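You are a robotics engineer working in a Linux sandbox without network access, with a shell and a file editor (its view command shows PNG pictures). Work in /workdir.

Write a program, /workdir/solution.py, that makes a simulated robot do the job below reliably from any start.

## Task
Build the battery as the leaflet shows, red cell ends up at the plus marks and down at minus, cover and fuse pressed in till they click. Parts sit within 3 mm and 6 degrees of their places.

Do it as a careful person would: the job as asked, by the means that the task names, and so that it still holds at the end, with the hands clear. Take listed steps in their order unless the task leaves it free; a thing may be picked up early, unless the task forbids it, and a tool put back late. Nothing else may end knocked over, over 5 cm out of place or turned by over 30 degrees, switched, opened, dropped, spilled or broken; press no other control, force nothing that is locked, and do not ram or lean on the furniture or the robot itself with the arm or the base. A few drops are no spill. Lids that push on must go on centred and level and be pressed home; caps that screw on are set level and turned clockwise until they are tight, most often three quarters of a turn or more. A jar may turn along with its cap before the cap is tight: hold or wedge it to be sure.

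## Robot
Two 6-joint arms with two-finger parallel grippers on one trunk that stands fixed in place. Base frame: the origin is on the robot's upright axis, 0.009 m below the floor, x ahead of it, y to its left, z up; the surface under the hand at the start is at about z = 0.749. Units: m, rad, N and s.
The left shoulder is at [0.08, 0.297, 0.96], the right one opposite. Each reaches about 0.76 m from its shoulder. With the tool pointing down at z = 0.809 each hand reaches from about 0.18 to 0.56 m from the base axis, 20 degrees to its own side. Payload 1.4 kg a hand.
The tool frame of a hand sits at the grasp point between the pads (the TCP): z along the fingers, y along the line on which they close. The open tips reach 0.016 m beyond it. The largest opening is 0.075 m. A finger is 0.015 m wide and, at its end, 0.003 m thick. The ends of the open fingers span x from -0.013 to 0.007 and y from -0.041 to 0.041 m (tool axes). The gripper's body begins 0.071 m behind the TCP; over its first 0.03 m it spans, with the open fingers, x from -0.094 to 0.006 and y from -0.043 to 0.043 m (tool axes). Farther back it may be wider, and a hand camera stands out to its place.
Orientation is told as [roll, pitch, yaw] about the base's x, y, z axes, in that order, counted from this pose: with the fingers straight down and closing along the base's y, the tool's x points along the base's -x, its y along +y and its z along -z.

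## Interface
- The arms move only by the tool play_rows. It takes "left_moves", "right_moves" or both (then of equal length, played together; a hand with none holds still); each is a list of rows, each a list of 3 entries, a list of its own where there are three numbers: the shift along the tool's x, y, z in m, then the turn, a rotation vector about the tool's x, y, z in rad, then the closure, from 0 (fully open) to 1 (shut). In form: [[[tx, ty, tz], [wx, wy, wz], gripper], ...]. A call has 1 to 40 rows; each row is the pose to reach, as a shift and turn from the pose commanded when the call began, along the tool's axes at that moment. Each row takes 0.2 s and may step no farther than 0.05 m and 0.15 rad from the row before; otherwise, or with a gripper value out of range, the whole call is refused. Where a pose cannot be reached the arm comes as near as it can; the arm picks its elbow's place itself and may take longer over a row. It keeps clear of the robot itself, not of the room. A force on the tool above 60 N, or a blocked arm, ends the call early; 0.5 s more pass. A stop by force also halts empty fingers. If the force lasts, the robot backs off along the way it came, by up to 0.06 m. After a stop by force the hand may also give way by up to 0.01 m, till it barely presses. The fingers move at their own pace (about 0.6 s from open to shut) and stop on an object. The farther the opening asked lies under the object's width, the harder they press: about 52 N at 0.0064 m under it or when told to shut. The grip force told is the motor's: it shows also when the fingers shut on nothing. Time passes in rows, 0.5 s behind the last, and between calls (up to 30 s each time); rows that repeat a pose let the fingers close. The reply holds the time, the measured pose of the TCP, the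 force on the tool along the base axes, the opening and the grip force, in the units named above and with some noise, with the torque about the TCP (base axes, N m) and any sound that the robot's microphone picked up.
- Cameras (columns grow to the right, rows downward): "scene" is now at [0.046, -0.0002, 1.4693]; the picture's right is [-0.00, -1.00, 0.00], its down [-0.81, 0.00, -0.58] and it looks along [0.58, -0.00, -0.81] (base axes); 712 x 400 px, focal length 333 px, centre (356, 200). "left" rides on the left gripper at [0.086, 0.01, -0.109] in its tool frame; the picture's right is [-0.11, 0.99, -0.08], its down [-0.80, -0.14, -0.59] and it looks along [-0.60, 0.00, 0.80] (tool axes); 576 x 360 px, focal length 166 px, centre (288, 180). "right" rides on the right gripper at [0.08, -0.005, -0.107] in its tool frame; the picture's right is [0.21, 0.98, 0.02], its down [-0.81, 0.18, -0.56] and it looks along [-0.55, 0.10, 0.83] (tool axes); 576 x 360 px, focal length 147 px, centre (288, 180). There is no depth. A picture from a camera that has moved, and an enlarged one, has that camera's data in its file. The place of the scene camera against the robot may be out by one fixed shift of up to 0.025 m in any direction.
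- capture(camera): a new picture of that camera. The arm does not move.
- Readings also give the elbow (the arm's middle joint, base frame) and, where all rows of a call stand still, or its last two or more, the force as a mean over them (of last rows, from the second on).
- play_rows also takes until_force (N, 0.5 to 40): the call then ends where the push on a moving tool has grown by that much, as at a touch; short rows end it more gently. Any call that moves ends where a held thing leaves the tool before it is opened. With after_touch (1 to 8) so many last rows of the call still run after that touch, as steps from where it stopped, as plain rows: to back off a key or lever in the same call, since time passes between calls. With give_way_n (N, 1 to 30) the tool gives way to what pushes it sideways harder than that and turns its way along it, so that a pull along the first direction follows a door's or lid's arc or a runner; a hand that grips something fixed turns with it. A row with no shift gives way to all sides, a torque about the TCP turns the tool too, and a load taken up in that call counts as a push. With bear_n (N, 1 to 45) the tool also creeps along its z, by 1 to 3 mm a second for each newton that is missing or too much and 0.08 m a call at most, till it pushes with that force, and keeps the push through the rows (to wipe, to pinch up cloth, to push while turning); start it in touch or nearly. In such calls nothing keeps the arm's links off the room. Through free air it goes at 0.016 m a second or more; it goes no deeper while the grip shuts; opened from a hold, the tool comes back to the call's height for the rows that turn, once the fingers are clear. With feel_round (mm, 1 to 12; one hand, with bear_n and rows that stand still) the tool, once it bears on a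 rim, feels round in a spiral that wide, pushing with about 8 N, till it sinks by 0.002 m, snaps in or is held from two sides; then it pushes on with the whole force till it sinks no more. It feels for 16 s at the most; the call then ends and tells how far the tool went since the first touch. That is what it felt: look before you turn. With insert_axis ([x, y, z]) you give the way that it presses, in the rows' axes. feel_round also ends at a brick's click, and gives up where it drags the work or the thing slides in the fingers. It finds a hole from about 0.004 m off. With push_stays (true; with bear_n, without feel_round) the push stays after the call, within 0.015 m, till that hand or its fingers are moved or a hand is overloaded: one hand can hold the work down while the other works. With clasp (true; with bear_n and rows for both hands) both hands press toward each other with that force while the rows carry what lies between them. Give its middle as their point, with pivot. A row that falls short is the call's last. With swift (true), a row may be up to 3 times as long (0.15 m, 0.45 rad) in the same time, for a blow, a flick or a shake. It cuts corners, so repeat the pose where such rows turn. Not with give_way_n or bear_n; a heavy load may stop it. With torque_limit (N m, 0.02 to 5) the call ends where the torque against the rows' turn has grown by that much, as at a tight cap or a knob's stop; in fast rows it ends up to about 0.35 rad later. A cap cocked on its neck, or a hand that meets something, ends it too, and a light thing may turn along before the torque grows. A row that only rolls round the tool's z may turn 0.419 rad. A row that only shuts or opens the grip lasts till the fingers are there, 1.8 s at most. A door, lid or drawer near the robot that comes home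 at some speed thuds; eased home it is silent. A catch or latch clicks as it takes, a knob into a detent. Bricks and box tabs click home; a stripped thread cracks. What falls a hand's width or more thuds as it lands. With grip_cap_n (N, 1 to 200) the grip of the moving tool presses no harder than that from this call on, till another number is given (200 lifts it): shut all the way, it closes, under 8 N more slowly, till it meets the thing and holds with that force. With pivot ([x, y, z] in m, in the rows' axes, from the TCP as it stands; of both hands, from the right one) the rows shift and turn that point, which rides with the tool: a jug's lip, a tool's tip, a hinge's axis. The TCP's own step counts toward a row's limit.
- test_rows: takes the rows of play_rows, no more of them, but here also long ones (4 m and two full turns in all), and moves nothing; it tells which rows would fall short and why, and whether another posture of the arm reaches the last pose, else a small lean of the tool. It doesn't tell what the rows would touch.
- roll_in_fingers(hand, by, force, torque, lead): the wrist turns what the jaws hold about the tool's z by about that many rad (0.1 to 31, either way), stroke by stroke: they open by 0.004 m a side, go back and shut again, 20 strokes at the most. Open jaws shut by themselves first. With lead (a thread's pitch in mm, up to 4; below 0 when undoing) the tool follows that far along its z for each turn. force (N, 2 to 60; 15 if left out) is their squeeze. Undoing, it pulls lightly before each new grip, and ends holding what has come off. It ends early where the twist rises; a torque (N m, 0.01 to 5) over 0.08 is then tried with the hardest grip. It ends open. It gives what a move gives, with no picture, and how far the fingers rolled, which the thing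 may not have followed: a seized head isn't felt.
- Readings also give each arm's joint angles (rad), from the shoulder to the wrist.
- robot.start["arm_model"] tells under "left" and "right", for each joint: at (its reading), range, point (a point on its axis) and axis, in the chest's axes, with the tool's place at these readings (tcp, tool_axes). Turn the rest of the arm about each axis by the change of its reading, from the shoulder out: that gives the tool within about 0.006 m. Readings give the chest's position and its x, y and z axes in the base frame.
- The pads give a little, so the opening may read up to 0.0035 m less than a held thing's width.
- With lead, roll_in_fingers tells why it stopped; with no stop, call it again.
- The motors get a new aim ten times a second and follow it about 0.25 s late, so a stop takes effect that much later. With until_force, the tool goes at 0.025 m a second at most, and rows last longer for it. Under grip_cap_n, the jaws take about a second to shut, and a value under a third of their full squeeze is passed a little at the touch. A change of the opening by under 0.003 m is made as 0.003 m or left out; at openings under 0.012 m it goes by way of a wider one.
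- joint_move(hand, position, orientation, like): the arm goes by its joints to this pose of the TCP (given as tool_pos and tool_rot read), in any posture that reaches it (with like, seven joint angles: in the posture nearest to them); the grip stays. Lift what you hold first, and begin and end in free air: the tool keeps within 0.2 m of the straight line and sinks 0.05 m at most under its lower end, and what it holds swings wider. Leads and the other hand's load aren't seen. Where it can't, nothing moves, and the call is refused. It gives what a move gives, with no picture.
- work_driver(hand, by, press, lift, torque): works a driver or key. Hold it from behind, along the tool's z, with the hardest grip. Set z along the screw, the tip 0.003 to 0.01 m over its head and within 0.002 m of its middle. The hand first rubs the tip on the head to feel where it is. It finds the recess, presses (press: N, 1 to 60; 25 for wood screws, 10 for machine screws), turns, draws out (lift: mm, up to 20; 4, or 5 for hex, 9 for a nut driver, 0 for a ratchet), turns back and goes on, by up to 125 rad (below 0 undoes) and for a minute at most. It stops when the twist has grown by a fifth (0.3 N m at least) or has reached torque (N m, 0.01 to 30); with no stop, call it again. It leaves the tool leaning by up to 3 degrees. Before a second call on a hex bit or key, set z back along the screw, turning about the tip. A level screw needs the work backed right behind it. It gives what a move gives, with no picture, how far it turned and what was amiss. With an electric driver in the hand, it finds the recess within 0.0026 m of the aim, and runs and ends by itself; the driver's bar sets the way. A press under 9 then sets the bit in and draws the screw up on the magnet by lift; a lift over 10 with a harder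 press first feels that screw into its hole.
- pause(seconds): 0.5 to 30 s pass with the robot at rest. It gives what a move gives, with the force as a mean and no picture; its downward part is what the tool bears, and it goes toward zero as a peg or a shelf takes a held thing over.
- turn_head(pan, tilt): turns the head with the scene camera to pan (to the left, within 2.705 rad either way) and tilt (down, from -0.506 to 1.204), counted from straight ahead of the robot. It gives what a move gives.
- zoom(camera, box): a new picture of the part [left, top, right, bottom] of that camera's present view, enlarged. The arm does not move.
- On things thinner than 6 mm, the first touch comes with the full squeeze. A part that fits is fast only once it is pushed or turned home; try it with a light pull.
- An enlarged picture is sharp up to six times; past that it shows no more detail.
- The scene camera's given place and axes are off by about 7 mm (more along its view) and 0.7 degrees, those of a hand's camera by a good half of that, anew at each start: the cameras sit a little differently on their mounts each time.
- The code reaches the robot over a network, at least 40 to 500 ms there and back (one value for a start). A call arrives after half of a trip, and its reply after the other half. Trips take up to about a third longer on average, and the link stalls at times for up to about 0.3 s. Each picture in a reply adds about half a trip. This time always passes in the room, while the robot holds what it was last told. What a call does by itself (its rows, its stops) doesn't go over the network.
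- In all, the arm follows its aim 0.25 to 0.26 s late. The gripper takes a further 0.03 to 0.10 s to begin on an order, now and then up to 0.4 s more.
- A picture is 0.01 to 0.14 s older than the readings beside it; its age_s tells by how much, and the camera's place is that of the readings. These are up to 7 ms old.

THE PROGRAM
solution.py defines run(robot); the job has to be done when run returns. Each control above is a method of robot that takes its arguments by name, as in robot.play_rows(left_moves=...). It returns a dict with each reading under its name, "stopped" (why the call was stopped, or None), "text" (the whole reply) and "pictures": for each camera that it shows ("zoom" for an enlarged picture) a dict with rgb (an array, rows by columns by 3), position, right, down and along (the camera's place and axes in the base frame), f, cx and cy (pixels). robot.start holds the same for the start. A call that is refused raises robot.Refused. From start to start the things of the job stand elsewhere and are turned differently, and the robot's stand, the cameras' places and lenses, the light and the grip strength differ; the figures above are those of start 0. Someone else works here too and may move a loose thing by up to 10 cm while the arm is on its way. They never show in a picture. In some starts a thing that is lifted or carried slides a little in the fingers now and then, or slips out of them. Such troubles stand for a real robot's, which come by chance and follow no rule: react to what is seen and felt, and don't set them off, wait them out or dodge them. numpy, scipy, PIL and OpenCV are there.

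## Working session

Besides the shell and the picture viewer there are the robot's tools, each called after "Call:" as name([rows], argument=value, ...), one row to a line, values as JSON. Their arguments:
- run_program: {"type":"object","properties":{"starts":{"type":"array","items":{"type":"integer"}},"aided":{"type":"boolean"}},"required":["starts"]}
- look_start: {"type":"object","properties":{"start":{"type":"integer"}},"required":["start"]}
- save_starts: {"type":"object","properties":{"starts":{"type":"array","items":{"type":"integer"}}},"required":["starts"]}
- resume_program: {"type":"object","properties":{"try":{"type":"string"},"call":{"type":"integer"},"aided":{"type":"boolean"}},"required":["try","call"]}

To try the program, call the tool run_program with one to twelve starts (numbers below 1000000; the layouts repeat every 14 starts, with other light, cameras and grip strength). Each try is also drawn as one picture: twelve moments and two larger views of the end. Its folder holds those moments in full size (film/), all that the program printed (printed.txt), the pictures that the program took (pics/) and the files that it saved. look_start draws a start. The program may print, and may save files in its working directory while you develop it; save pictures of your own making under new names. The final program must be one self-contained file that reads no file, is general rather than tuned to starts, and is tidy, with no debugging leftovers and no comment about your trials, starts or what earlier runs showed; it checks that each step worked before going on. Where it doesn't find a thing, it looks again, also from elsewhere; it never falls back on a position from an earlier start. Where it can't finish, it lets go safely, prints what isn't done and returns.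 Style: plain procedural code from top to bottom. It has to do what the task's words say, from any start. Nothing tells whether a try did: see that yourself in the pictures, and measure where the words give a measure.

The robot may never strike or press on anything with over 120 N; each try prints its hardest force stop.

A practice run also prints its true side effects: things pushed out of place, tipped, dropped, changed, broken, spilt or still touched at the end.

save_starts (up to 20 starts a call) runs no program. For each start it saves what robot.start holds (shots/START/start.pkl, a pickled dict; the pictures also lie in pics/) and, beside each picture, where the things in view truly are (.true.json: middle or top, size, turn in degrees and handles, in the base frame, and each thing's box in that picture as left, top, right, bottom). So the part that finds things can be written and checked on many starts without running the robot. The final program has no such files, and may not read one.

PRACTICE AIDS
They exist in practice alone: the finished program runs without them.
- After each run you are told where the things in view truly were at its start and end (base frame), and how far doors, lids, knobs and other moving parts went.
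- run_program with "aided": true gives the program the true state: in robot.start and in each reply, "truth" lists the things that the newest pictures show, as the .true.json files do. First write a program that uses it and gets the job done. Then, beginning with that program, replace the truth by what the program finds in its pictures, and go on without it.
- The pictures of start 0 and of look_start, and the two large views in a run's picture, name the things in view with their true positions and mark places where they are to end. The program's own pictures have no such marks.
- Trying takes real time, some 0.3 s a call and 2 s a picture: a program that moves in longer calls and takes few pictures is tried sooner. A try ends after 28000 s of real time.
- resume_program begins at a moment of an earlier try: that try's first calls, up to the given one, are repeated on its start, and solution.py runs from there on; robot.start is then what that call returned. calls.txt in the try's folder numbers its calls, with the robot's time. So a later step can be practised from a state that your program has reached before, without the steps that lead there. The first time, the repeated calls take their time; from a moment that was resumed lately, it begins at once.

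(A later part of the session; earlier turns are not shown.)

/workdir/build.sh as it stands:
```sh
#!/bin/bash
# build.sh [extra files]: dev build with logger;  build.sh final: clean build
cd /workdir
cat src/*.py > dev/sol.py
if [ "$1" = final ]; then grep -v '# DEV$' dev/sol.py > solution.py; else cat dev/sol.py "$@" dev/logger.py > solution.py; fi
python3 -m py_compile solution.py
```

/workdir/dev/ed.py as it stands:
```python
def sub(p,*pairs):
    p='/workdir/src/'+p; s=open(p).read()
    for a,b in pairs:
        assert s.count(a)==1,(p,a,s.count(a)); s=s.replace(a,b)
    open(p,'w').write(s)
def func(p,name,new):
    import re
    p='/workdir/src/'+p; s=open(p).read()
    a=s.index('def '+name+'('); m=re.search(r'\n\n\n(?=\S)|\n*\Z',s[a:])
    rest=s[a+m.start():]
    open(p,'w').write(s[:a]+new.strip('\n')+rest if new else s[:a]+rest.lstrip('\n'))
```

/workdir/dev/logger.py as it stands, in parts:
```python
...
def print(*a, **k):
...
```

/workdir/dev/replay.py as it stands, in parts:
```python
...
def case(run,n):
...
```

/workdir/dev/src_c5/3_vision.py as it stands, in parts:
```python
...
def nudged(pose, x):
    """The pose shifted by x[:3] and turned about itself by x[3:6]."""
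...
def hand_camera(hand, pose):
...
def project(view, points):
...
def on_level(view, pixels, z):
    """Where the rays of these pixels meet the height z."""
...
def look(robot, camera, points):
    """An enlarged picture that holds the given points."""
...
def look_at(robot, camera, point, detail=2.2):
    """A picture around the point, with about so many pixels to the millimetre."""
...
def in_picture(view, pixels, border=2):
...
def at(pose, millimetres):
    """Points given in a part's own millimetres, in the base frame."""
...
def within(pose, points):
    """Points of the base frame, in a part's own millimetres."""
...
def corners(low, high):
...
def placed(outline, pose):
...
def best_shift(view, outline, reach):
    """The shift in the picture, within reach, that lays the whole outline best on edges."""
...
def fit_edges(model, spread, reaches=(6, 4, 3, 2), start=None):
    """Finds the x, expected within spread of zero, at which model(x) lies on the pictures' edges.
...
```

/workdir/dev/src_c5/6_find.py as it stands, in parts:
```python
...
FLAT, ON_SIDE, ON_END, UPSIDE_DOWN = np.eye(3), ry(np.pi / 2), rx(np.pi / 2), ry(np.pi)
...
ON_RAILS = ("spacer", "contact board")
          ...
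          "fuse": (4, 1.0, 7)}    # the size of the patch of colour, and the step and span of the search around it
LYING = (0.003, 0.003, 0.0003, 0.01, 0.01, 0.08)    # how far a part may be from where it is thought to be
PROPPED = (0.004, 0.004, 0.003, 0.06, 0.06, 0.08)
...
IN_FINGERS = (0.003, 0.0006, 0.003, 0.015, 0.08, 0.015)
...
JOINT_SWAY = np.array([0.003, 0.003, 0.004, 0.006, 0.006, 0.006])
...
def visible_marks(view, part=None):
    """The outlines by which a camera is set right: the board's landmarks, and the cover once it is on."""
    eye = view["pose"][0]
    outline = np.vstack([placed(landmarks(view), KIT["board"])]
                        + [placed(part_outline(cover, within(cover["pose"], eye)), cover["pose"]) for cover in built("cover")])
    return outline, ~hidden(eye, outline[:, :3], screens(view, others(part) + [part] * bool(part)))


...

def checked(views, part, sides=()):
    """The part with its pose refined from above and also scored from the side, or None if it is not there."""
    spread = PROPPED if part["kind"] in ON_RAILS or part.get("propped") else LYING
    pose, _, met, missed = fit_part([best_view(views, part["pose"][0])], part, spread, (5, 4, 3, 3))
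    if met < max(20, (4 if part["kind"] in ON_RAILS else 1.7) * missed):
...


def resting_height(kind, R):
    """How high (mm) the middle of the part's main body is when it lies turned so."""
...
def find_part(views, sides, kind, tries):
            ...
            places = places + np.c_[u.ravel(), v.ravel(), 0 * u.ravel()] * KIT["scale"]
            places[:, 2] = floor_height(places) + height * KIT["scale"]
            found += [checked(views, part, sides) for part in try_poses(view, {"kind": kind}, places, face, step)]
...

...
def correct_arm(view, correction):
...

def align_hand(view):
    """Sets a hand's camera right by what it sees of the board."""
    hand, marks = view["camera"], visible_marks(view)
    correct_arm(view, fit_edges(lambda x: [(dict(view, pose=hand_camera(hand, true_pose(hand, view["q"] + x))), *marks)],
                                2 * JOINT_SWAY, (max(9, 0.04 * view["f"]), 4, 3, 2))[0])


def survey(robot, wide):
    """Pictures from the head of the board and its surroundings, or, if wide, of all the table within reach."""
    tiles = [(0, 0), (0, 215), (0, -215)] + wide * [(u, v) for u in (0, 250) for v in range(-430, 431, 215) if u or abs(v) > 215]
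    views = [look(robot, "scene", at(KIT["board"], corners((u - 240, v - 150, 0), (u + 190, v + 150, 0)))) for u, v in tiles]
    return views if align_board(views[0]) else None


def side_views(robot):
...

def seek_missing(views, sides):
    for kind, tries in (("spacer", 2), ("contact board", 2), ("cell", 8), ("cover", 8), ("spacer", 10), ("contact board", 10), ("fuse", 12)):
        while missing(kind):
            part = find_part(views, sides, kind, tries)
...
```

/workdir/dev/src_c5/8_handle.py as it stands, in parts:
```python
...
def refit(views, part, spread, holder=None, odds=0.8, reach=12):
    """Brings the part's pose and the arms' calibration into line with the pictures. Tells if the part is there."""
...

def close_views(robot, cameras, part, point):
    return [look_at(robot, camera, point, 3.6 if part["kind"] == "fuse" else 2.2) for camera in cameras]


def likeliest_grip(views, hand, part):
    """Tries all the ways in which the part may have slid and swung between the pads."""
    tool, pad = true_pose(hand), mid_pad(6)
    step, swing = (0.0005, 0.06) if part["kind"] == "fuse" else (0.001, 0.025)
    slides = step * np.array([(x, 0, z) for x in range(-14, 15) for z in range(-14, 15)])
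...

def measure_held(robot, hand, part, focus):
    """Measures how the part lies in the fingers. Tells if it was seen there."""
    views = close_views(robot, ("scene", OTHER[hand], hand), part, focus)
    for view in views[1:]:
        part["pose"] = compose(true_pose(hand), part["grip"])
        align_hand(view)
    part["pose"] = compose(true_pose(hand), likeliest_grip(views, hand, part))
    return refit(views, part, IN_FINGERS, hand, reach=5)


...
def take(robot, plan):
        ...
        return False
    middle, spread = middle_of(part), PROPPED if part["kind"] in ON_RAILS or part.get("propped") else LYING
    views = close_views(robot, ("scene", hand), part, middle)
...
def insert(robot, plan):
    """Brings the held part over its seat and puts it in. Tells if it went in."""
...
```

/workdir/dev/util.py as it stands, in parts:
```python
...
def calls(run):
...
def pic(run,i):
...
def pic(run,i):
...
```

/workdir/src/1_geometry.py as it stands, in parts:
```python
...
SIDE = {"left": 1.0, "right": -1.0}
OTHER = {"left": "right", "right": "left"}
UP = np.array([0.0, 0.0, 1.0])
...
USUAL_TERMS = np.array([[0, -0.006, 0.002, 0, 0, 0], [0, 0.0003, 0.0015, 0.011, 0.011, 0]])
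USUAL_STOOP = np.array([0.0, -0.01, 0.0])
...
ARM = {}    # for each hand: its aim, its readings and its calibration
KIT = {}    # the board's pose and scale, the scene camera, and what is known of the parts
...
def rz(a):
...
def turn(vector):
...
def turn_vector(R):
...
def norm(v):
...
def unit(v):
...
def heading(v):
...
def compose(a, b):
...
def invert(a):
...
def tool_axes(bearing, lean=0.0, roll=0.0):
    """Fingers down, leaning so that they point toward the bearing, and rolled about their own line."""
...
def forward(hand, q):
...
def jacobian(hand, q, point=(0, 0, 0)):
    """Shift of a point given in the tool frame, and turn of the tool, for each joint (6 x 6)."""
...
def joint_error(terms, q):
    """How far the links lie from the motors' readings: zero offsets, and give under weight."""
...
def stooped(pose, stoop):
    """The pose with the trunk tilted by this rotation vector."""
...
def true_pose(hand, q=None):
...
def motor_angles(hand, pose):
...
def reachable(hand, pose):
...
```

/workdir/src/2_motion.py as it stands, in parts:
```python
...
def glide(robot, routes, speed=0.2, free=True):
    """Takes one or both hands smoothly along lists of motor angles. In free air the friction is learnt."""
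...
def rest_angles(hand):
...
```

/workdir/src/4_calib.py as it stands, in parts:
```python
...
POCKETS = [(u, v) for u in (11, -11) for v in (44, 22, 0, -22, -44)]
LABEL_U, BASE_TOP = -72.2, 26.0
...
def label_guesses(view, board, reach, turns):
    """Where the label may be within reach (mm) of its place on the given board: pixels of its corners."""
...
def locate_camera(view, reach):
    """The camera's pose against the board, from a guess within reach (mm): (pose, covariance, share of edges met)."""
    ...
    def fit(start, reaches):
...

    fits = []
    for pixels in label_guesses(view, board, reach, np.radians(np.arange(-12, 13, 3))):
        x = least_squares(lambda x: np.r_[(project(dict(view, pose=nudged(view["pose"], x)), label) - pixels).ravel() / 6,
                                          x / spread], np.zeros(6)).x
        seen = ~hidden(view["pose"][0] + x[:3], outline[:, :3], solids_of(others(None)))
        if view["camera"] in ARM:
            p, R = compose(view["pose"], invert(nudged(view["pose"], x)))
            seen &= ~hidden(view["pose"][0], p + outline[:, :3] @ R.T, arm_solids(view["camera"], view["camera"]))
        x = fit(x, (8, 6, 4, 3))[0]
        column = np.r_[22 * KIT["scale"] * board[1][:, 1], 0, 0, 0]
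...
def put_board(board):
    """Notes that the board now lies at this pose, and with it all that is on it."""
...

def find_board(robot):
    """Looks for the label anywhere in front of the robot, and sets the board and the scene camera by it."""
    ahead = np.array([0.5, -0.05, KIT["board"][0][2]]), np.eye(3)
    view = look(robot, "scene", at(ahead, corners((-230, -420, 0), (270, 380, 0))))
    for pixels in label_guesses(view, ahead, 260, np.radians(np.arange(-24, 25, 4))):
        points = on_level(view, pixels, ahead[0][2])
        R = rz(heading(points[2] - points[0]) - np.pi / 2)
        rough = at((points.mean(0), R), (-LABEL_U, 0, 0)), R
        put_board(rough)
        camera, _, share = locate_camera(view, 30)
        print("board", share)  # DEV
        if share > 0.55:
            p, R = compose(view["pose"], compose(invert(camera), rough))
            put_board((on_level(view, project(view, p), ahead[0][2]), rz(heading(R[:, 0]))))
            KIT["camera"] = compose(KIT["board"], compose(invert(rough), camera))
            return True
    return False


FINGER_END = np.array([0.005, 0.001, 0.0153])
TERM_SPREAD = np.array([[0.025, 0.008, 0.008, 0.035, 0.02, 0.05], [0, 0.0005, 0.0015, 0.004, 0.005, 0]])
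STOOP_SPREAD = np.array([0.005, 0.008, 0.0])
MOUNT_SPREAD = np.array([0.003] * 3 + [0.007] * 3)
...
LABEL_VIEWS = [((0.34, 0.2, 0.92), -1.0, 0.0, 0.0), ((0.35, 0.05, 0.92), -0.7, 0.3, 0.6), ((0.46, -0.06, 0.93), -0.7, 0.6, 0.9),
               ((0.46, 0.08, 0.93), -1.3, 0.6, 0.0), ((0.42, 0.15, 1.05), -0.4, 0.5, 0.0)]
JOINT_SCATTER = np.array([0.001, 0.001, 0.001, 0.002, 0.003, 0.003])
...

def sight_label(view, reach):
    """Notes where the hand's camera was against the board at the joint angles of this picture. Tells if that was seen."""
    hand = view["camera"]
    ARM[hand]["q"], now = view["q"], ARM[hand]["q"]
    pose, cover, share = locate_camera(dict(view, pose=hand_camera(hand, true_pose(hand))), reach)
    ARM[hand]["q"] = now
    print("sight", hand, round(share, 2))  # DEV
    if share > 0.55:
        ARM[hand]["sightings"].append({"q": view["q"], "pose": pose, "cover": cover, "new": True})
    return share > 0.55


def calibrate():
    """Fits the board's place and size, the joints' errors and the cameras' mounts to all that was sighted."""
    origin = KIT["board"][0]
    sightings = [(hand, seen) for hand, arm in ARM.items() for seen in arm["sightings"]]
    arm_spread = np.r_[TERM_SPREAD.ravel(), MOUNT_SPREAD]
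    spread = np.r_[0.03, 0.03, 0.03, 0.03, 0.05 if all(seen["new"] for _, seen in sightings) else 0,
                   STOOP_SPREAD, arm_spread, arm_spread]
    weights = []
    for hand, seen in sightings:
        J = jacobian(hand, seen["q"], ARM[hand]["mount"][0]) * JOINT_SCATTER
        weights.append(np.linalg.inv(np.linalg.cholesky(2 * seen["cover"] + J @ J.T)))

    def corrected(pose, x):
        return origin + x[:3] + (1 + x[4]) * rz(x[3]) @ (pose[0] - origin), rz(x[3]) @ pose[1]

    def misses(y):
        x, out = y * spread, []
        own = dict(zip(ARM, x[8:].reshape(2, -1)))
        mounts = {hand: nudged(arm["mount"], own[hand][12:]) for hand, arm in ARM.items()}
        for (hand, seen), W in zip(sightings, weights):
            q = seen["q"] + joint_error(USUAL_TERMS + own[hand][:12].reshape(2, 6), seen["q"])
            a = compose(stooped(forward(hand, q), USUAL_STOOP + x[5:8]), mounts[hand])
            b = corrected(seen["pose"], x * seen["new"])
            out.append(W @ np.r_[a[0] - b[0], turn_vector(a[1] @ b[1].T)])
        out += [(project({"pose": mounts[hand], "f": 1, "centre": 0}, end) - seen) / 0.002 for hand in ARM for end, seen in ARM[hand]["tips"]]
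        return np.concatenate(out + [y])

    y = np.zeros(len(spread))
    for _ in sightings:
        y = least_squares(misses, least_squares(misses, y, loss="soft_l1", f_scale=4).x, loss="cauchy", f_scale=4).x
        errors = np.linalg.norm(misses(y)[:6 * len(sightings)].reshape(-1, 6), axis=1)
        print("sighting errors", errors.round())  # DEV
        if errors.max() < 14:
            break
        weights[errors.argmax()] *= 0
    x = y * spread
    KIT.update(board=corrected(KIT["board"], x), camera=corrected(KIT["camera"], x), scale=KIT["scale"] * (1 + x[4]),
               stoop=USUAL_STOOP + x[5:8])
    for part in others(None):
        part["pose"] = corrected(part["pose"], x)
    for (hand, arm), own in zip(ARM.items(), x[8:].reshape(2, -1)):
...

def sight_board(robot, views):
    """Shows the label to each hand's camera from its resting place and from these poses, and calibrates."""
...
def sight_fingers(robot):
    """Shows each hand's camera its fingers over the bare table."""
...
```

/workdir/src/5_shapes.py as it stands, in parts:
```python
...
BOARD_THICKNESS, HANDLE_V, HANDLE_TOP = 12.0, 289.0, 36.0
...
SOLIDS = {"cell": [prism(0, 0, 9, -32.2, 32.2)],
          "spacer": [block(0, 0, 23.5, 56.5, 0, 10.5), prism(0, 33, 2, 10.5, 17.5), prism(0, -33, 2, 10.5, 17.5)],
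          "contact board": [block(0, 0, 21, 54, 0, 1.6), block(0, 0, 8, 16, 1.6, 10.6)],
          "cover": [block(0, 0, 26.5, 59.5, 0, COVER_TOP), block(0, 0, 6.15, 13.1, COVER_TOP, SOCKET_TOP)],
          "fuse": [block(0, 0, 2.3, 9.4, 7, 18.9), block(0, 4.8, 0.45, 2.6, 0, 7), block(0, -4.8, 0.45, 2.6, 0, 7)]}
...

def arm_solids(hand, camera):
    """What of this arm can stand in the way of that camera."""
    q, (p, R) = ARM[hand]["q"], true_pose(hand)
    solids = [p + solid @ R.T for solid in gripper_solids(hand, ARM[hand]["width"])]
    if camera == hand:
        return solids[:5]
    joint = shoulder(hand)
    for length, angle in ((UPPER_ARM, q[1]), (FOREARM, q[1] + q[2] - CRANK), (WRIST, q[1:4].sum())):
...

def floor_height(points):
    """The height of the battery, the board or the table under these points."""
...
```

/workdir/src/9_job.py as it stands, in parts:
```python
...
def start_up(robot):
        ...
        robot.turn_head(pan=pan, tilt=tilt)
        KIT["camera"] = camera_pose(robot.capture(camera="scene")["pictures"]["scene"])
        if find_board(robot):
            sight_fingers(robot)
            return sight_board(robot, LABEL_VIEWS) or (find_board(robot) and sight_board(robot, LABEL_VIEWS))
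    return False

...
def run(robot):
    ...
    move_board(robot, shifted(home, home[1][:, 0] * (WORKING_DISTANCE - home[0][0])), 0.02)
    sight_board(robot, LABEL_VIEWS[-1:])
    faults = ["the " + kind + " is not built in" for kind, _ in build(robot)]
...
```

```bash
cd /workdir && python3 - <<'E'
import sys; sys.path.insert(0,'dev')
from ed import *
sub('4_calib.py',('''        seen = ~hidden(view["pose"][0] + x[:3], outline[:, :3], solids_of(others(None)))
        if view["camera"] in ARM:
            p, R = compose(view["pose"], invert(nudged(view["pose"], x)))
            seen &= ~hidden(view["pose"][0], p + outline[:, :3] @ R.T, arm_solids(view["camera"], view["camera"]))
''','''        pose, hand = nudged(view["pose"], x), view["camera"]
        fingers = hand_solids(hand, compose(pose, invert(ARM[hand]["mount"])))[:-1] if hand in ARM else []
        seen = ~hidden(pose[0], outline[:, :3], solids_of(others(None)) + fingers)
'''))
sub('5_shapes.py',('''def arm_solids(hand, camera):''','''def hand_solids(hand, pose):
    return [pose[0] + solid @ pose[1].T for solid in gripper_solids(hand, ARM[hand]["width"])]


def arm_solids(hand, camera):'''),
('''    q, (p, R) = ARM[hand]["q"], true_pose(hand)
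    solids = [p + solid @ R.T for solid in gripper_solids(hand, ARM[hand]["width"])]
    if camera == hand:
        return solids[:5]
''','''    q, solids = ARM[hand]["q"], hand_solids(hand, true_pose(hand))
    if camera == hand:
        return solids[:-1]
'''))
func('4_calib.py','sight_label','''
def sight_label(view, reach):
    """Notes where the hand's camera was against the board at the joint angles of this picture. Tells if that was seen."""
    hand = view["camera"]
    pose, cover, share = locate_camera(dict(view, pose=hand_camera(hand, true_pose(hand, view["q"]))), reach)
    print("sight", hand, round(share, 2))  # DEV
    if share > 0.55:
        ARM[hand]["sightings"].append({"q": view["q"], "pose": pose, "cover": cover, "new": True})
    return share > 0.55
''')
func('4_calib.py','sight_board','''
def sight_board(robot):
    """Shows the label to each hand's camera from several poses, and calibrates. Tells if it was seen often enough."""
    along, views = np.array([0.4, 0.6, 0.0]) * (KIT["board"][0] - [0.58, 0.0, 0.0]), []
    for hand, side in SIDE.items():
        routes = []
        for place, bearing, lean, roll in LABEL_VIEWS:
            poses = [(np.multiply(place, (1, side, 1)) + share * along, tool_axes(side * bearing, lean, side * roll))
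                     for share in (1.0, 0.7, 0.4, 0.0)]
            routes += [[motor_angles(hand, pose)] for pose in poses if reachable(hand, pose)][:1]
        for route in routes + [[rest_angles(hand)]]:
            glide(robot, {hand: route})
            views.append(look(robot, hand, at(KIT["board"], corners((-130, -100, 0), (60, 100, 0)))))
    earlier = {hand: arm["sightings"] for hand, arm in ARM.items()}
    for reach in (90, 40):
        for hand, arm in ARM.items():
            arm["sightings"] = list(earlier[hand])
        seen = [sight_label(view, reach) for view in views]
        calibrate()
        if all(seen):
            break
    return all(len(arm["sightings"]) >= 4 for arm in ARM.values())
''')
sub('6_find.py',('''def seek_missing(views, sides):
    for kind, tries in (("spacer", 2), ("contact board", 2), ("cell", 8), ("cover", 8), ("spacer", 10), ("contact board", 10), ("fuse", 12)):
''','''def seek_missing(views, sides, searches=SEARCH_ORDER):
    for kind, tries in searches:
'''),("LYING = (",'''SEARCH_ORDER = [("spacer", 2), ("contact board", 2), ("cell", 8), ("cover", 8), ("spacer", 10), ("contact board", 10),
                ("fuse", 12)]    # with the number of places to try
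LYING = ('''))
sub('9_job.py',('''        if find_board(robot):
            sight_fingers(robot)
            return sight_board(robot, LABEL_VIEWS) or (find_board(robot) and sight_board(robot, LABEL_VIEWS))
''','''        views = find_board(robot) and survey(robot, False)
        if views:
            seek_missing(views, (), SEARCH_ORDER[:3])
            sight_fingers(robot)
            return sight_board(robot) or (find_board(robot) and sight_board(robot))
'''),("sight_board(robot, LABEL_VIEWS[-1:])","sight_board(robot)"))
E
./build.sh; cat > dev/t5.py <<'E'
import sys,time,io,contextlib; sys.path.insert(0,'dev')
from replay import *
from multiprocessing import Pool
def one(run):
    L=calls(run)
    class R:
        start=L[0][2]; Refused=KeyError; i=0
        def __getattr__(s,n):
            def f(**k):
                if n=='zoom' and k['camera']=='scene' and s.i>5 and s.i<8:
                    j=s.tiles.pop(0); return {'pictures':{'zoom':pic(run,j)}}
                s.i+=1; assert L[s.i][0]==n,(s.i,n,L[s.i][0])
                d=dict(L[s.i][2])
                if d['pictures']: d['pictures']={c:pic(run,s.i) for c in d['pictures']}
                return d
            return f
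    r=R(); r.tiles=[i for i,c in enumerate(L) if i>42+0 and c[0]=='zoom' and c[1]['camera']=='scene'][:3] if run[-1]=='4' else [41,42,43]
    t=time.time(); o=io.StringIO()
    with contextlib.redirect_stdout(o): ok=start_up(r)
    return run,ok,round(time.time()-t),' '.join(l.replace('sight left','L').replace('sight right','R') if not l.startswith('found') else '.' for l in o.getvalue().split('\n')),[(ARM[h]['terms'][0]*1000).round() for h in ARM]
with Pool(2) as p:
    for x in p.map(one,sys.argv[1:]): print(*x)
E
python3 dev/t5.py runs/027_start{1,2,4,6}
```

```text
runs/027_start1 True 13 glide left [ 0. -4. -1.  0.  9.  1.] [ 0.9 -1.   2. ] [ 1. -1.  1. -1.  1.  1.] [1.6 1.6 1.2] 0.075 glide right [-3.  4. -5. -1. -8. -6.] [ 1.6 -0.9  0.9] [-1. -1.  1. -1. -1. -1.] [ 2.  -1.5  1.8] 0.075 board 0.8846846846846846 . . . . . . . . . . . . glide left [ 5. -7. -5.  1. -2.  1.] [2.3 1.  2.2] [-1. -1.  1. -1. -1. -1.] [1.4 0.  0.5] 0.075 glide right [  1. -15.  -3.   4.   0.   5.] [1.2 0.6 3.2] [ 1. -1.  1. -1.  1.  1.] [ 1.9 -0.5  0.2] 0.075 glide left [  4. -14.   3.  -1.   7.   8.] [-0.2 -0.2  3.3] [ 1.  1. -1.  1.  1.  1.] [-2.3 -1.4 -0.9] 0.075 glide right [  5. -12.  -3.   4.  -5.   3.] [0.6 2.4 3.9] [-1.  1. -1.  1. -1. -1.] [-0.6  2.4 -0.7] 0.0748 glide left [ -2. -10. -13.   6.  -6.  -4.] [ 2.4 -1.1  5.9] [-1.  1. -1. -1. -1. -1.] [-2.2  1.8 -0.6] 0.075 glide left [ 1. -9. -5.  2. -4.  1.] [ 1.7 -0.3  5. ] [-1.  1. -1. -1.  1. -1.] [-1.4  0.8 -0.3] 0.075 glide left [  2.   2.  -9.  10. -10.   2.] [1.9 2.  0.9] [-1.  1. -1. -1.  0. -1.] [-3.2  2.9 -0.2] 0.075 glide left [ 0. -6. -7.  8. -3.  3.] [0.4 0.4 4.3] [ 1. -1.  1.  1.  1.  1.] [ 3.3 -1.7  0.5] 0.075 glide left [-4. -6. -2.  5. -3.  1.] [-1.7 -0.2  2.6] [ 0. -1. -1.  1. -1. -1.] [ 1.2 -1.  -1.2] 0.075 glide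 left [ 11.  -2. -13.  18.  10.  11.] [-1.4  1.1  4.1] [ 1. -1.  1.  1.  1.  1.] [1.7 0.9 1.2] 0.075 glide right [  2. -16. -10.  10.   6.   0.] [1.3 0.1 6.8] [ 1.  1. -1. -1.  1.  1.] [-2.7 -1.3  0.1] 0.0748 glide right [ 1. -9.  3. -4.  3. -4.] [ 0.4 -0.1  2.2] [ 1.  1. -1. -1. -1.  1.] [-2.6 -1.3 -0.5] 0.0748 glide right [-1. -2. -4.  5. -1. -3.] [ 0.3 -0.5  1.6] [ 1.  1. -1. -1. -1.  1.] [-2.6 -2.3 -1.7] 0.0748 glide right [  0. -11.  -3.   4.   4.  -1.] [ 0.5 -0.4  5.4] [-1. -1.  1.  1. -1. -1.] [2.5 1.6 0. ] 0.0748 glide right [  1. -16.  -1.   4.   6.  -2.] [-1.9 -1.2  5.8] [-1. -1. -1.  1.  1.  1.] [2.1 0.2 0. ] 0.0748 glide right [ -5.  -2. -10.   9. -10.  -4.] [ 0.4 -0.3  3.7] [-1. -1.  1.  1. -1. -1.] [ 2.4 -1.5  2.1] 0.0748 L 0.94 L 0.87 L 0.89 L 0.97 L 0.91 L 0.42 R 0.95 R 0.92 R 0.87 R 0.89 R 0.89 R 0.34 sighting errors [2. 1. 1. 2. 1. 2. 2. 1. 2. 3.] calibrated [ 0.56   -0.0543  0.7505] 5.21 0.9515 [-0.0227 -0.0063 -0.0065 -0.0082] [-0.0022 -0.0121] L 0.96 L 0.87 L 0.89 L 0.98 L 0.91 L 0.39 R 0.95 R 0.92 R 0.87 R 0.89 R 0.9 R 0.94 sighting errors [2. 1. 1. 2. 1. 1. 2. 1. 2. 3. 1.] calibrated [ 0.5607 -0.0529  0.7496] 5.31 0.9507 [ 0.0007  0.0014 -0.0008  0.0017] [-0.0024 -0.0106]  [array([ 7., -3.,  7., 17., 12., 12.]), array([-1.,  1.,  5., 18.,  4., 76.])]
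runs/027_start2 True 13 glide left [ 2. -1. -6.  7. 10.  9.] [ 0.7 -0.5  2.3] [ 1. -1.  1. -1.  1.  1.] [1.5 0.9 1. ] 0.0749 glide right [ -4.  -2. -12.  10. -12.  -4.] [1.1 0.2 4.2] [-1. -1.  1. -1. -1. -1.] [ 1.2 -2.7  1.6] 0.0749 board 0.8868940754039497 . . . . . . . . . . . . glide left [  6. -13.  -3.   3.  -2.   3.] [1.6 1.3 2.9] [-1. -1.  1. -1. -1. -1.] [ 1.2  0.7 -0.2] 0.0749 glide right [ -0. -13.   2.  -1.   4.  -0.] [ 0.5 -0.6  1.6] [ 1. -1.  1. -1.  1.  1.] [ 2.1 -0.4 -0.1] 0.0749 glide left [ -1. -10.  -5.   3.   6.  -4.] [ 0.6 -1.2  4.1] [ 1.  1. -1.  1.  1.  1.] [-1.6 -2.2 -1.4] 0.0749 glide right [ -8. -10.   0.  11.  -7. -11.] [-2.5  0.4  2.8] [-1.  1. -1.  1. -1. -1.] [-0.3  2.1 -1.4] 0.0745 glide left [  0. -10.   2.  -2.  -6.  -2.] [0.7 0.8 2.3] [-1.  1. -1. -1. -1. -1.] [-2.6  2.   0.5] 0.0749 glide left [ -4. -10.  -4.   9.   3.  -6.] [-2.1 -1.4  4.5] [-1.  1. -1. -1.  1. -1.] [-1.7  1.5 -0.6] 0.0749 glide left [ -1. -15.   9.   4.  -7.   3.] [-1.6  2.3  3.7] [ 0.  1. -1. -1. -1. -1.] [-2.8  3.3 -1.3] 0.0749 glide left [  2. -11.  -3.   1.  -1.   4.] [1.7 0.8 5.6] [ 1. -1.  1.  1.  1.  1.] [ 3.1 -1.8 -0.4] 0.0749 glide left [ -3.  -5. -10.   7.  -4.  -1.] [-0.5 -0.5  4.5] [ 0. -1. -1.  1. -1. -1.] [ 0.   0.8 -2.1] 0.0749 glide left [  9.  -7. -15.  23.  11.  13.] [-1.4  0.   6.2] [ 1. -1.  1.  1.  1.  1.] [2.2 1.6 1.4] 0.0749 glide right [  1. -13.  -1.  -0.   1.  -1.] [1.  0.5 3.7] [ 1.  1.  1. -1.  1.  1.] [1.1 0.6 2.5] 0.0745 glide right [ 2. -7. -5.  6.  6. -0.] [ 0.2 -0.1  3.4] [ 1.  1. -1. -1. -1.  1.] [-2.6 -2.2 -0.8] 0.0745 glide right [ -3. -12.   9.  -2.   8.  -1.] [ 0.8 -3.1  2.6] [ 1.  1. -1. -1. -1.  1.] [-2.6 -2.1 -1. ] 0.0745 glide right [  6. -10.   0.  -3.   7.   5.] [-0.2  1.8  4.1] [-1. -1.  1.  1. -1. -1.] [3.7 1.5 0. ] 0.0745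 glide right [  4.  -9. -12.   4.   5.  -2.] [0.2 0.6 6.9] [-1. -1. -1.  1.  1.  1.] [ 0.1  0.7 -0.6] 0.0745 glide right [ -1. -10.   3.   1.  -6.   1.] [-0.6  1.5  2. ] [-1. -1.  1.  1. -1. -1.] [ 1.8 -0.9  1.9] 0.0745 L 0.89 L 0.85 L 0.86 L 0.96 L 0.94 L 0.92 R 0.95 R 0.96 R 0.93 R 0.98 R 0.98 R 0.42 sighting errors [2. 1. 1. 2. 1. 1. 2. 2. 2. 2. 4.] calibrated [ 0.5629 -0.0475  0.7457] -2.24 1.0375 [ 0.0219 -0.0151 -0.0113 -0.0339] [-0.0005 -0.012 ] L 0.9 L 0.85 L 0.87 L 0.98 L 0.95 L 0.93 R 0.95 R 0.98 R 0.93 R 0.98 R 0.98 R 0.99 sighting errors [2. 1. 1. 2. 1. 2. 2. 1. 2. 3. 3. 2.] calibrated [ 0.5629 -0.0458  0.7446] -2.18 1.0362 [ 0.      0.0017 -0.0011  0.001 ] [-0.0024 -0.0113]  [array([-21.,  -9.,   7., -23.,  26.,  39.]), array([-35.,   2.,   8.,  43., -21.,  80.])]
runs/027_start4 True 16 glide left [ 4. -5. -8.  8.  8.  7.] [0.4 0.2 4. ] [ 1. -1.  1. -1.  1.  1.] [1.1 1.  0.5] 0.075 glide right [ -3.   2. -11.  11.  -7.  -6.] [ 0.5 -0.1  2.5] [-1. -1.  1. -1. -1. -1.] [ 1.9 -1.4  0.9] 0.075 board 0.8617594254937163 . . . . . . . . . . . . glide left [  2. -19.  -4.   1.  -1.   2.] [2.9 0.3 4. ] [-1. -1.  1. -1. -1. -1.] [ 1.5 -0.1  0.5] 0.075 glide right [ -1. -18.   3.   2.  -2.  -1.] [0.1 0.2 2.6] [ 1. -1.  1. -1.  1.  1.] [2.8 0.2 0. ] 0.075 glide left [ 5. -6. -1. 10.  9.  3.] [-1.5 -1.2  2.2] [ 1.  1. -1.  1.  1.  1.] [-2.2 -1.7 -1. ] 0.075 glide right [-4. -8. -5.  7. -8. -6.] [-0.3  0.3  3.8] [-1.  1. -1.  1. -1. -1.] [-1.4  2.5 -0.9] 0.0745 glide left [ -5. -17.   6.  -4.  -1.  -2.] [-0.4 -1.3  3.2] [-1.  1. -1. -1. -1. -1.] [-2.5  1.  -0.8] 0.075 glide left [ 0. -6. -2.  1. -1.  3.] [0.8 0.  2.5] [-1.  1. -1. -1.  1. -1.] [-2.4  1.9 -0.1] 0.075 glide left [ -3.  -7.   5.   3. -15.  -1.] [-0.7  1.4  1.3] [-1.  1. -1. -1.  0. -1.] [-2.1  2.5 -1. ] 0.075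 glide left [-3. -7.  1. -0. -6. -5.] [-0.2 -0.3  2.3] [ 1. -1.  1.  1.  1.  1.] [ 2.2 -1.2  0.3] 0.075 glide left [-3. -7. -7.  7. -5. -0.] [-1.2  0.3  4.2] [ 1. -1. -1.  1. -1. -1.] [ 0.1 -0.3 -1.6] 0.075 glide left [ 8. -2. -9. 13. 10.  5.] [-0.8  0.1  3.1] [ 1. -1.  1.  1.  1.  1.] [1.3 1.1 0.8] 0.075 glide right [ -2. -13.  -6.  -1.   3.   2.] [ 2.6 -0.   4.7] [ 1.  1. -1. -1.  1.  1.] [-1.8 -2.3 -0.8] 0.0745 glide right [  4. -10.   1.   0.   2.   1.] [-0.9  0.9  3.1] [ 1.  1. -1. -1. -1.  1.] [-2.7 -2.2 -0.6] 0.0745 glide right [ 0. -3. -5.  4. 11. -0.] [ 1.6 -0.9  2.5] [ 1.  1. -1. -1.  0.  1.] [-3.7 -3.1 -1. ] 0.0745 glide right [  2. -11.  -3.  -0.   3.   4.] [0.9 0.7 5.6] [-1. -1.  1.  1. -1. -1.] [4.1 1.7 0.2] 0.0745 glide right [ 3. -5. -5.  6.  7.  4.] [-1.  -0.2  3.2] [-1. -1. -1.  1.  1.  1.] [ 0.3  0.9 -1.9] 0.0745 glide right [ 1. -8. -6.  2. -6.  3.] [1.2 0.9 3.9] [-1. -1.  1.  1. -1. -1.] [ 1.6 -0.9  0.1] 0.0745 L 0.9 L 0.93 L 0.91 L 0.96 L 0.99 L 0.28 R 0.86 R 0.87 R 0.89 R 0.82 R 0.89 R 0.87 sighting errors [1. 2. 2. 3. 2. 1. 2. 1. 1. 3. 1.] calibrated [0.5502 0.0194 0.7527] 5.03 1.0253 [ 0.0043  0.0207 -0.0043  0.0353] [-0.0038 -0.0153] L 0.9 L 0.94 L 0.9 L 0.97 L 0.99 L 0.91 R 0.87 R 0.87 R 0.89 R 0.81 R 0.89 R 0.86 sighting errors [2. 2. 2. 3. 3. 2. 1. 2. 2. 2. 3. 1.] calibrated [0.5499 0.0185 0.7513] 5.08 1.0239 [-0.0003 -0.001  -0.0014  0.0009] [-0.0028 -0.0105]  [array([ 36.,  -3.,  10.,  89., -28., -36.]), array([ 41.,  -3.,   4., -13.,  -9.,  87.])]
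runs/027_start6 True 16 glide left [ 3. -2. -6.  3. 11.  4.] [1.2 0.  2.8] [ 1. -1.  1. -1.  1.  1.] [1.9 1.1 0.7] 0.0752 glide right [-3. -7. -3.  4. -3.  3.] [-0.5  0.2  2.7] [-1. -1.  1. -1. -1. -1.] [ 1.2 -1.6  1.2] 0.0752 board 0.8994614003590664 . . . . . . . . . . . . glide left [  7. -11.  -5.   5.  -2.   7.] [1.7 1.6 3.1] [-1. -1.  1. -1. -1. -1.] [2.6 0.2 0.2] 0.0752 glide right [-1. -7. -5.  6. -2. -3.] [1.  0.2 2.4] [ 1. -1.  1. -1.  1.  1.] [ 2.3 -0.2  0.4] 0.0752 glide left [  5. -14.   1.  12.  11.   8.] [-2.  -1.9  3.7] [ 1.  1. -1.  1.  1.  1.] [-0.1 -1.5 -0.8] 0.0748 glide right [ -6.  -8.  -7.  10. -11.  -8.] [-0.2  0.1  4.5] [-1.  1. -1.  1. -1. -1.] [-1.1  1.8  0.1] 0.0752 glide left [ -8. -17.   5.  -2. -12.  -8.] [-0.6 -0.5  3.7] [-1.  1. -1. -1. -1. -1.] [-3.2  1.8 -0.6] 0.0748 glide left [-4. -5. -4.  9.  3. -1.] [-1.9 -0.8  2.4] [-1.  1. -1. -1.  1. -1.] [-2.6  1.1 -0.4] 0.0748 glide left [-0. -7.  8. -3. -8.  7.] [-0.   1.8  0.7] [-1.  1. -1. -1. -1. -1.] [-2.5  3.4 -0.4] 0.0748 glide left [ -1. -10.   1.  -3.  -3.  -0.] [ 0.4 -0.4  4.1] [ 1. -1.  1.  1.  1.  1.] [ 2.4 -2.2  0.1] 0.0748 glide left [  1. -10.  -7.   7.  -5.   2.] [-0.8  1.9  5.2] [ 1. -1. -1.  1. -1. -1.] [ 0.4  0.4 -0.6] 0.0748 glide left [-2. -8. -2. -1.  9. -6.] [ 1.2 -1.5  3.1] [ 1. -1.  1.  1.  1.  1.] [1.5 1.3 0.4] 0.0748 glide right [  4. -11.  -2.   2.   4.   2.] [0.2 0.8 3.3] [ 1.  1.  1. -1.  1.  1.] [0.6 0.2 1.6] 0.0752 glide right [ 0. -9.  0.  4.  3.  1.] [-0.4 -0.7  2.7] [ 1.  1. -1. -1. -1.  1.] [-1.3 -1.3 -0.7] 0.0752 glide right [ 0. -7.  2. 10.  7. -5.] [-1.  -2.5  1.6] [ 1.  1. -1. -1. -1.  1.] [-2.7 -3.7 -1.2] 0.0752 glide right [-1. -7. -3.  3.  0. -3.] [ 0.7 -0.3  3.8] [-1. -1.  1.  1. -1. -1.] [3.3 1.7 0.9] 0.0752 glide right [  2. -13.   5.  -5.   3.  -1.]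 [-0.8 -0.3  3.3] [-1. -1. -1.  1.  1.  1.] [-0.8  0.4 -1.7] 0.0752 glide right [ -8. -13.   3.   6. -10.  -6.] [-1.8  0.7  2.9] [-1. -1.  1.  1. -1. -1.] [ 1.8 -1.   1. ] 0.0752 L 0.5 L 0.86 L 0.88 L 0.39 L 0.93 L 0.97 R 0.88 R 0.88 R 0.89 R 0.88 R 0.86 R 0.88 sighting errors [2. 1. 3. 2. 1. 1. 1. 2. 3. 2.] calibrated [ 0.5413 -0.0324  0.7475] 1.68 1.031 [ 0.003  -0.0104 -0.0095  0.0054] [ 0.0004 -0.0083] L 0.96 L 0.87 L 0.87 L 0.99 L 0.93 L 0.96 R 0.87 R 0.88 R 0.88 R 0.87 R 0.86 R 0.88 sighting errors [1. 2. 1. 3. 3. 3. 2. 1. 1. 2. 3. 3.] calibrated [ 0.5406 -0.0326  0.7487] 1.64 1.03 [-0.0007 -0.0002  0.0012 -0.0007] [ 0.0009 -0.0121]  [array([-10.,  10.,  -0., -37., -38.,  -2.]), array([ -8.,   2.,   1., -46.,  -8.,  60.])]
```

```bash
cd /workdir && python3 - <<'E'
import sys; sys.path.insert(0,'dev')
from ed import *
sub('4_calib.py',('''    fits = []
    for pixels in label_guesses(view, board, reach, np.radians(np.arange(-12, 13, 3))):
''','''    fits, nearby = [], project(view, label) + best_shift(view, outline[::2], 0.03 * view["f"])
    for pixels in label_guesses(view, board, reach, np.radians(np.arange(-12, 13, 3))) + [nearby]:
'''),('''"cover": cover, "new": True})''','''"cover": cover, "board": KIT["board"]})'''))
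func('4_calib.py','calibrate','''
def calibrate():
    """Fits the board's size and places, the joints' errors and the cameras' mounts to all that was sighted."""
    sightings, now = [(hand, seen) for hand, arm in ARM.items() for seen in arm["sightings"]], KIT["board"]
    arm_spread = np.r_[TERM_SPREAD.ravel(), MOUNT_SPREAD]
    spread = np.r_[0.05, [0.03] * 7, STOOP_SPREAD, arm_spread, arm_spread]
    weights = []
    for hand, seen in sightings:
        J = jacobian(hand, seen["q"], ARM[hand]["mount"][0]) * JOINT_SCATTER
        weights.append(np.linalg.inv(np.linalg.cholesky(2 * seen["cover"] + J @ J.T)))

    def corrected(pose, board, x):
        """x begins with the changes of size and height, and of the board's present and earlier place."""
        dx, dy, angle = x[2:5] if board is now else x[5:8]
        return board[0] + [dx, dy, x[1]] + (1 + x[0]) * rz(angle) @ (pose[0] - board[0]), rz(angle) @ pose[1]

    def misses(y):
        x, out = y * spread, []
        own = dict(zip(ARM, x[11:].reshape(2, -1)))
        mounts = {hand: nudged(arm["mount"], own[hand][12:]) for hand, arm in ARM.items()}
        for (hand, seen), W in zip(sightings, weights):
            q = seen["q"] + joint_error(USUAL_TERMS + own[hand][:12].reshape(2, 6), seen["q"])
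            a = compose(stooped(forward(hand, q), USUAL_STOOP + x[8:11]), mounts[hand])
            b = corrected(seen["pose"], seen["board"], x)
            out.append(W @ np.r_[a[0] - b[0], turn_vector(a[1] @ b[1].T)])
        out += [(project({"pose": mounts[hand], "f": 1, "centre": 0}, end) - seen) / 0.002 for hand in ARM for end, seen in ARM[hand]["tips"]]
        return np.concatenate(out + [y])

    y = np.zeros(len(spread))
    for _ in sightings:
        y = least_squares(misses, least_squares(misses, y, loss="soft_l1", f_scale=4).x, loss="cauchy", f_scale=4).x
        errors = np.linalg.norm(misses(y)[:6 * len(sightings)].reshape(-1, 6), axis=1)
        print("sighting errors", errors.round())  # DEV
        if errors.max() < 14:
            break
        weights[errors.argmax()] *= 0
    x = y * spread
    for part in others(None):
        part["pose"] = corrected(part["pose"], now, x)
    for (hand, arm), own in zip(ARM.items(), x[11:].reshape(2, -1)):
        kept = [dict(seen, pose=corrected(seen["pose"], seen["board"], x), board=corrected(seen["board"], seen["board"], x))
                for (whose, seen), W in zip(sightings, weights) if whose == hand and W.any()]
        arm.update(terms=USUAL_TERMS + own[:12].reshape(2, 6), mount_error=own[12:], local=np.zeros(6), sightings=kept)
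    KIT.update(board=corrected(now, now, x), camera=corrected(KIT["camera"], now, x), scale=KIT["scale"] * (1 + x[0]),
               stoop=USUAL_STOOP + x[8:11])
    print("calibrated", KIT["board"][0], np.degrees(heading(KIT["board"][1][:, 0])).round(2), round(KIT["scale"] * 1000, 4), KIT['stoop'][:2])  # DEV
''')
E
./build.sh; sed -i "s/ if not l.startswith('found') else '.' for l in o.getvalue().split('\\\\n'))/ for l in o.getvalue().split('\\\\n') if l[:5] not in ('glide','found') and 'errors' not in l)/" dev/t5.py; python3 dev/t5.py runs/027_start{1,2,4,6} | cut -c1-520
```

```text
runs/027_start1 True 12 board 0.8846846846846846 L 0.94 L 0.87 L 0.89 L 0.97 L 0.91 L 0.92 R 0.95 R 0.92 R 0.87 R 0.89 R 0.89 R 0.34 calibrated [ 0.5603 -0.0563  0.7499] 5.04 0.9505 [ 0.0006 -0.0138] L 0.95 L 0.87 L 0.89 L 0.98 L 0.91 L 0.97 R 0.95 R 0.92 R 0.87 R 0.89 R 0.9 R 0.94 calibrated [ 0.561  -0.0548  0.749 ] 5.16 0.95 [-0.0001 -0.0126]  [array([ 6.,  4.,  5., 14., 17., 13.]), array([-4.,  1.,  7., 15.,  5., 75.])]
runs/027_start2 True 13 board 0.8868940754039497 L 0.89 L 0.85 L 0.86 L 0.96 L 0.94 L 0.92 R 0.95 R 0.96 R 0.93 R 0.98 R 0.98 R 0.42 calibrated [ 0.5629 -0.0475  0.7457] -2.24 1.0375 [-0.0005 -0.012 ] L 0.9 L 0.85 L 0.86 L 0.98 L 0.95 L 0.93 R 0.95 R 0.98 R 0.93 R 0.98 R 0.98 R 0.99 calibrated [ 0.5629 -0.0458  0.7446] -2.18 1.0362 [-0.0024 -0.0113]  [array([-21.,  -9.,   7., -23.,  26.,  39.]), array([-35.,   2.,   8.,  43., -21.,  80.])]
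runs/027_start4 True 13 board 0.8617594254937163 L 0.9 L 0.93 L 0.91 L 0.96 L 0.99 L 0.28 R 0.86 R 0.87 R 0.89 R 0.82 R 0.89 R 0.87 calibrated [0.5502 0.0194 0.7527] 5.03 1.0253 [-0.0038 -0.0153] L 0.9 L 0.94 L 0.91 L 0.97 L 0.99 L 0.91 R 0.87 R 0.87 R 0.89 R 0.81 R 0.89 R 0.86 calibrated [0.5499 0.0185 0.7513] 5.08 1.0239 [-0.0028 -0.0105]  [array([ 36.,  -3.,  10.,  89., -28., -35.]), array([ 41.,  -2.,   4., -13.,  -9.,  86.])]
runs/027_start6 True 13 board 0.8994614003590664 L 0.5 L 0.86 L 0.88 L 0.4 L 0.93 L 0.97 R 0.88 R 0.88 R 0.89 R 0.88 R 0.86 R 0.88 calibrated [ 0.5413 -0.0324  0.7475] 1.68 1.031 [ 0.0004 -0.0083] L 0.96 L 0.87 L 0.87 L 0.99 L 0.94 L 0.96 R 0.87 R 0.88 R 0.88 R 0.87 R 0.86 R 0.88 calibrated [ 0.5407 -0.0326  0.7487] 1.64 1.03 [ 0.0009 -0.0121]  [array([-10.,  10.,  -0., -36., -38.,  -2.]), array([ -8.,   2.,   1., -46.,  -8.,  60.])]
```

```bash
cd /workdir && python3 - <<'E'
import sys; sys.path.insert(0,'dev')
from ed import *
func('4_calib.py','find_board','''
def find_board(robot):
    """Looks for the board where it is thought to be, then anywhere in front of the robot, and sets the scene camera by it."""
    level, guesses = KIT["board"][0][2], [KIT["board"]]
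    ahead = np.array([0.5, -0.05, level]), np.eye(3)
    view = look(robot, "scene", at(ahead, corners((-270, -420, 0), (270, 380, 0))))
    for pixels in label_guesses(view, ahead, 260, np.radians(np.arange(-24, 25, 4))):
        points = on_level(view, pixels, level)
        R = rz(heading(points[2] - points[0]) - np.pi / 2)
        guesses.append((at((points.mean(0), R), (-LABEL_U, 0, 0)), R))
    for rough in guesses:
        put_board(rough)
        camera, _, share = locate_camera(view, 30) if in_picture(view, project(view, rough[0])) else (None, None, 0)
        print("board", share)  # DEV
        if share > 0.65:
            p, R = compose(view["pose"], compose(invert(camera), rough))
            put_board((on_level(view, project(view, p), level), rz(heading(R[:, 0]))))
            KIT["camera"] = compose(KIT["board"], compose(invert(rough), camera))
            return True
        put_board(guesses[0])
    return False
''')
func('5_shapes.py','floor_height','''
def over_battery(points, margin=0):
    return np.all(np.abs(within(KIT["board"], points)[..., :2]) < (26 + margin, 59 + margin), axis=-1)


def floor_height(points, in_pocket=False):
    """The height of the battery, the board or the table under these points."""
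    battery = BASE_TOP - in_pocket * SEATS["cell"][1]
    for part in KIT["built"][len(POCKETS) - 1:]:
        battery = SEATS[part["kind"]][0] + SOLIDS[part["kind"]][0][:, 2].max()
    return KIT["board"][0][2] + KIT["scale"] * (battery * over_battery(points) - BOARD_THICKNESS * ~on_board(points))
''')
sub('6_find.py',('''    """The outlines by which a camera is set right: the board's landmarks, and the cover once it is on."""''',
'''    """The outlines by which a camera is set right: the board's landmarks, and the spacer or cover once it is on."""'''),
('''[placed(part_outline(cover, within(cover["pose"], eye)), cover["pose"]) for cover in built("cover")])''',
'''[placed(part_outline(top, within(top["pose"], eye)), top["pose"]) for top in built("cover") or built("spacer")])'''),
('''    spread = PROPPED if part["kind"] in ON_RAILS or part.get("propped") else LYING
    pose, _,''','''    spread = spread_of(part)
    if spread is LYING:
        part["pose"] = laid_flat(part)
    pose, _,'''),
('''def checked(views, part, sides=()):''','''def spread_of(part):
    return PROPPED if part["kind"] in ON_RAILS or part.get("propped") else LYING


def laid_flat(part):
    """The pose of the part lying squarely on what is under it."""
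    kind, R, middle = part["kind"], part["pose"][1], middle_of(part)
    up = R[:, np.abs(R[2]).argmax()] if kind != "cell" or abs(R[2, 2]) > 0.7 else unit(UP - R[2, 2] * R[:, 2])
    R = turn(np.cross(up * np.sign(up[2]), UP)) @ R
    middle[2] = floor_height(middle, kind == "cell" and abs(R[2, 2]) > 0.7) + resting_height(kind, R) * KIT["scale"]
    return at((middle, R), -SOLIDS[kind][0].mean(0)), R


def checked(views, part, sides=()):'''),
("places[:, 2] = floor_height(places) + height","places[:, 2] = floor_height(places, kind == \"cell\" and face is not ON_SIDE) + height"))
func('6_find.py','align_hand','''
def align_hand(view):
    """Sets a hand's camera right by what it sees of the board, if that is enough."""
    hand, (outline, seen), fits = view["camera"], visible_marks(view), []
    if (seen & in_picture(view, project(view, outline[:, :3]))).sum() < 60:
        return
    for reach in (0.03, 0.08):
        x, _, shown, hits = fit_edges(lambda x: [(dict(view, pose=hand_camera(hand, true_pose(hand, view["q"] + x))), outline, seen)],
                                      2 * JOINT_SWAY, (np.clip(reach * view["f"], 9, 60), 4, 3, 2))
        fits.append((hits.sum() * (1 - 2 * reach), x))
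        if hits.sum() > 0.65 * shown.sum():
            break
    correct_arm(view, max(fits, key=lambda fit: fit[0])[1])
''')
func('8_handle.py','close_views','''
def close_views(robot, cameras, part, point):
    views = [look_at(robot, camera, point, 3.6 if part["kind"] == "fuse" else 2.2) for camera in cameras]
    for view in views:
        if view["camera"] in ARM:
            align_hand(view)
    return views
''')
func('8_handle.py','measure_held','''
def measure_held(robot, hand, part, focus):
    """Measures how the part lies in the fingers. Tells if it was seen there."""
    part["pose"] = compose(true_pose(hand), part["grip"])
    views = close_views(robot, ("scene", OTHER[hand], hand), part, focus)
    part["pose"] = compose(true_pose(hand), part["grip"])
    part["pose"] = compose(true_pose(hand), likeliest_grip(views, hand, part))
    return refit(views, part, IN_FINGERS, hand, reach=5 if part["kind"] in ("cell", "fuse") else 20)
''')
sub('8_handle.py',('''middle_of(part), PROPPED if part["kind"] in ON_RAILS or part.get("propped") else LYING''','''middle_of(part), spread_of(part)'''))
E
./build.sh; cat > dev/t6.py <<'E'
import sys; sys.path.insert(0,'dev')
from replay import *
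exec(open('dev/logger.py').read().split("def dev_fit")[1].split("def dev_save")[0].join(["def dev_fit",""]))
_CALLS=[]; sol.dev_fit=dev_fit
for run,n in [('runs/027_start4',x) for x in (633,637,579,583)]+[('runs/027_start2',x) for x in (492,496)]:
    who,part,V=case(run,n); KIT['stoop']=np.zeros(3)
    it=iter(V); sol.look_at=lambda *a: next(it); _CALLS[:]=[0]*n
    print(n,measure_held(None,V[-1]['camera'],part,None),within(KIT['board'],part['pose'][0]).round(1),np.degrees(turn_vector(KIT['board'][1].T@part['pose'][1])).round(1))
cv2.imwrite('a.png',np.vstack([cv2.imread(f'fit{n}.jpg') for n in (633,637)]))
E
python3 dev/t6.py | grep -v slid; rm fit*.jpg
```

```text
fit cover s4/4 s76/86 l120/131 l165/232 r159/195 r34/35 moved [-4.4  1.2 -4.3] [-0.6 -0.2  0.8] grip change [-2.7 -0.5  2.7] [ 3. -7. 11. -9.  1. -2.]
633 True [-3.4 -0.8 92.8] [-1.1 -2.4  1.2]
fit cover s26/28 s74/86 l145/181 l148/210 r154/193 r31/64 moved [-6.6  3.7 -2.9] [-0.2  0.4  1.5] grip change [ 0.3  0.2 -0.4] [ 6. -9.  9. -5. -3. -5.]
637 True [-7.6  4.3 74.8] [-0.2  0.9  1.5]
fit contact board s105/126 s151/221 l99/180 l220/301 r146/157 r256/315 moved [ 0.  -0.2  0.3] [0.1 1.1 0.2] grip change [ 1.2  0.1 -1. ] [ 2.  3. -5.  2. 21.  8.]
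579 True [-1.5 -4.1 97.8] [-1.2  0.9  0.3]
fit contact board s110/133 s135/207 l116/180 l173/253 r144/157 r258/340 moved [ 0.1  0.3 -0.2] [-0.1  0.2 -0.1] grip change [-0.2 -0.   0.3] [  3.   7. -11.  10.  22.   5.]
583 True [-0.3 -0.8 84.5] [-0.1  0.5 -0.1]
fit cover s69/83 s123/190 r106/132 r196/262 l124/147 l97/122 moved [-0.6  1.   1. ] [-0.8  0.   0.5] grip change [ 0.6 -0.3 -1.2] [-5.  2.  9. -1. -5. -2.]
492 True [-4.4  3.1 94.9] [  0.8  -0.3 179.8]
fit cover s70/81 s120/186 r190/224 r186/249 l166/191 l117/143 moved [ 0.2  0.1 -0.1] [ 0.   0.1 -0. ] grip change [-0.2  0.1  1.5] [-6. -1. 11. -2. -6. -5.]
496 True [ 0.5  1.6 74. ] [   0.     1.  -179.9]
```

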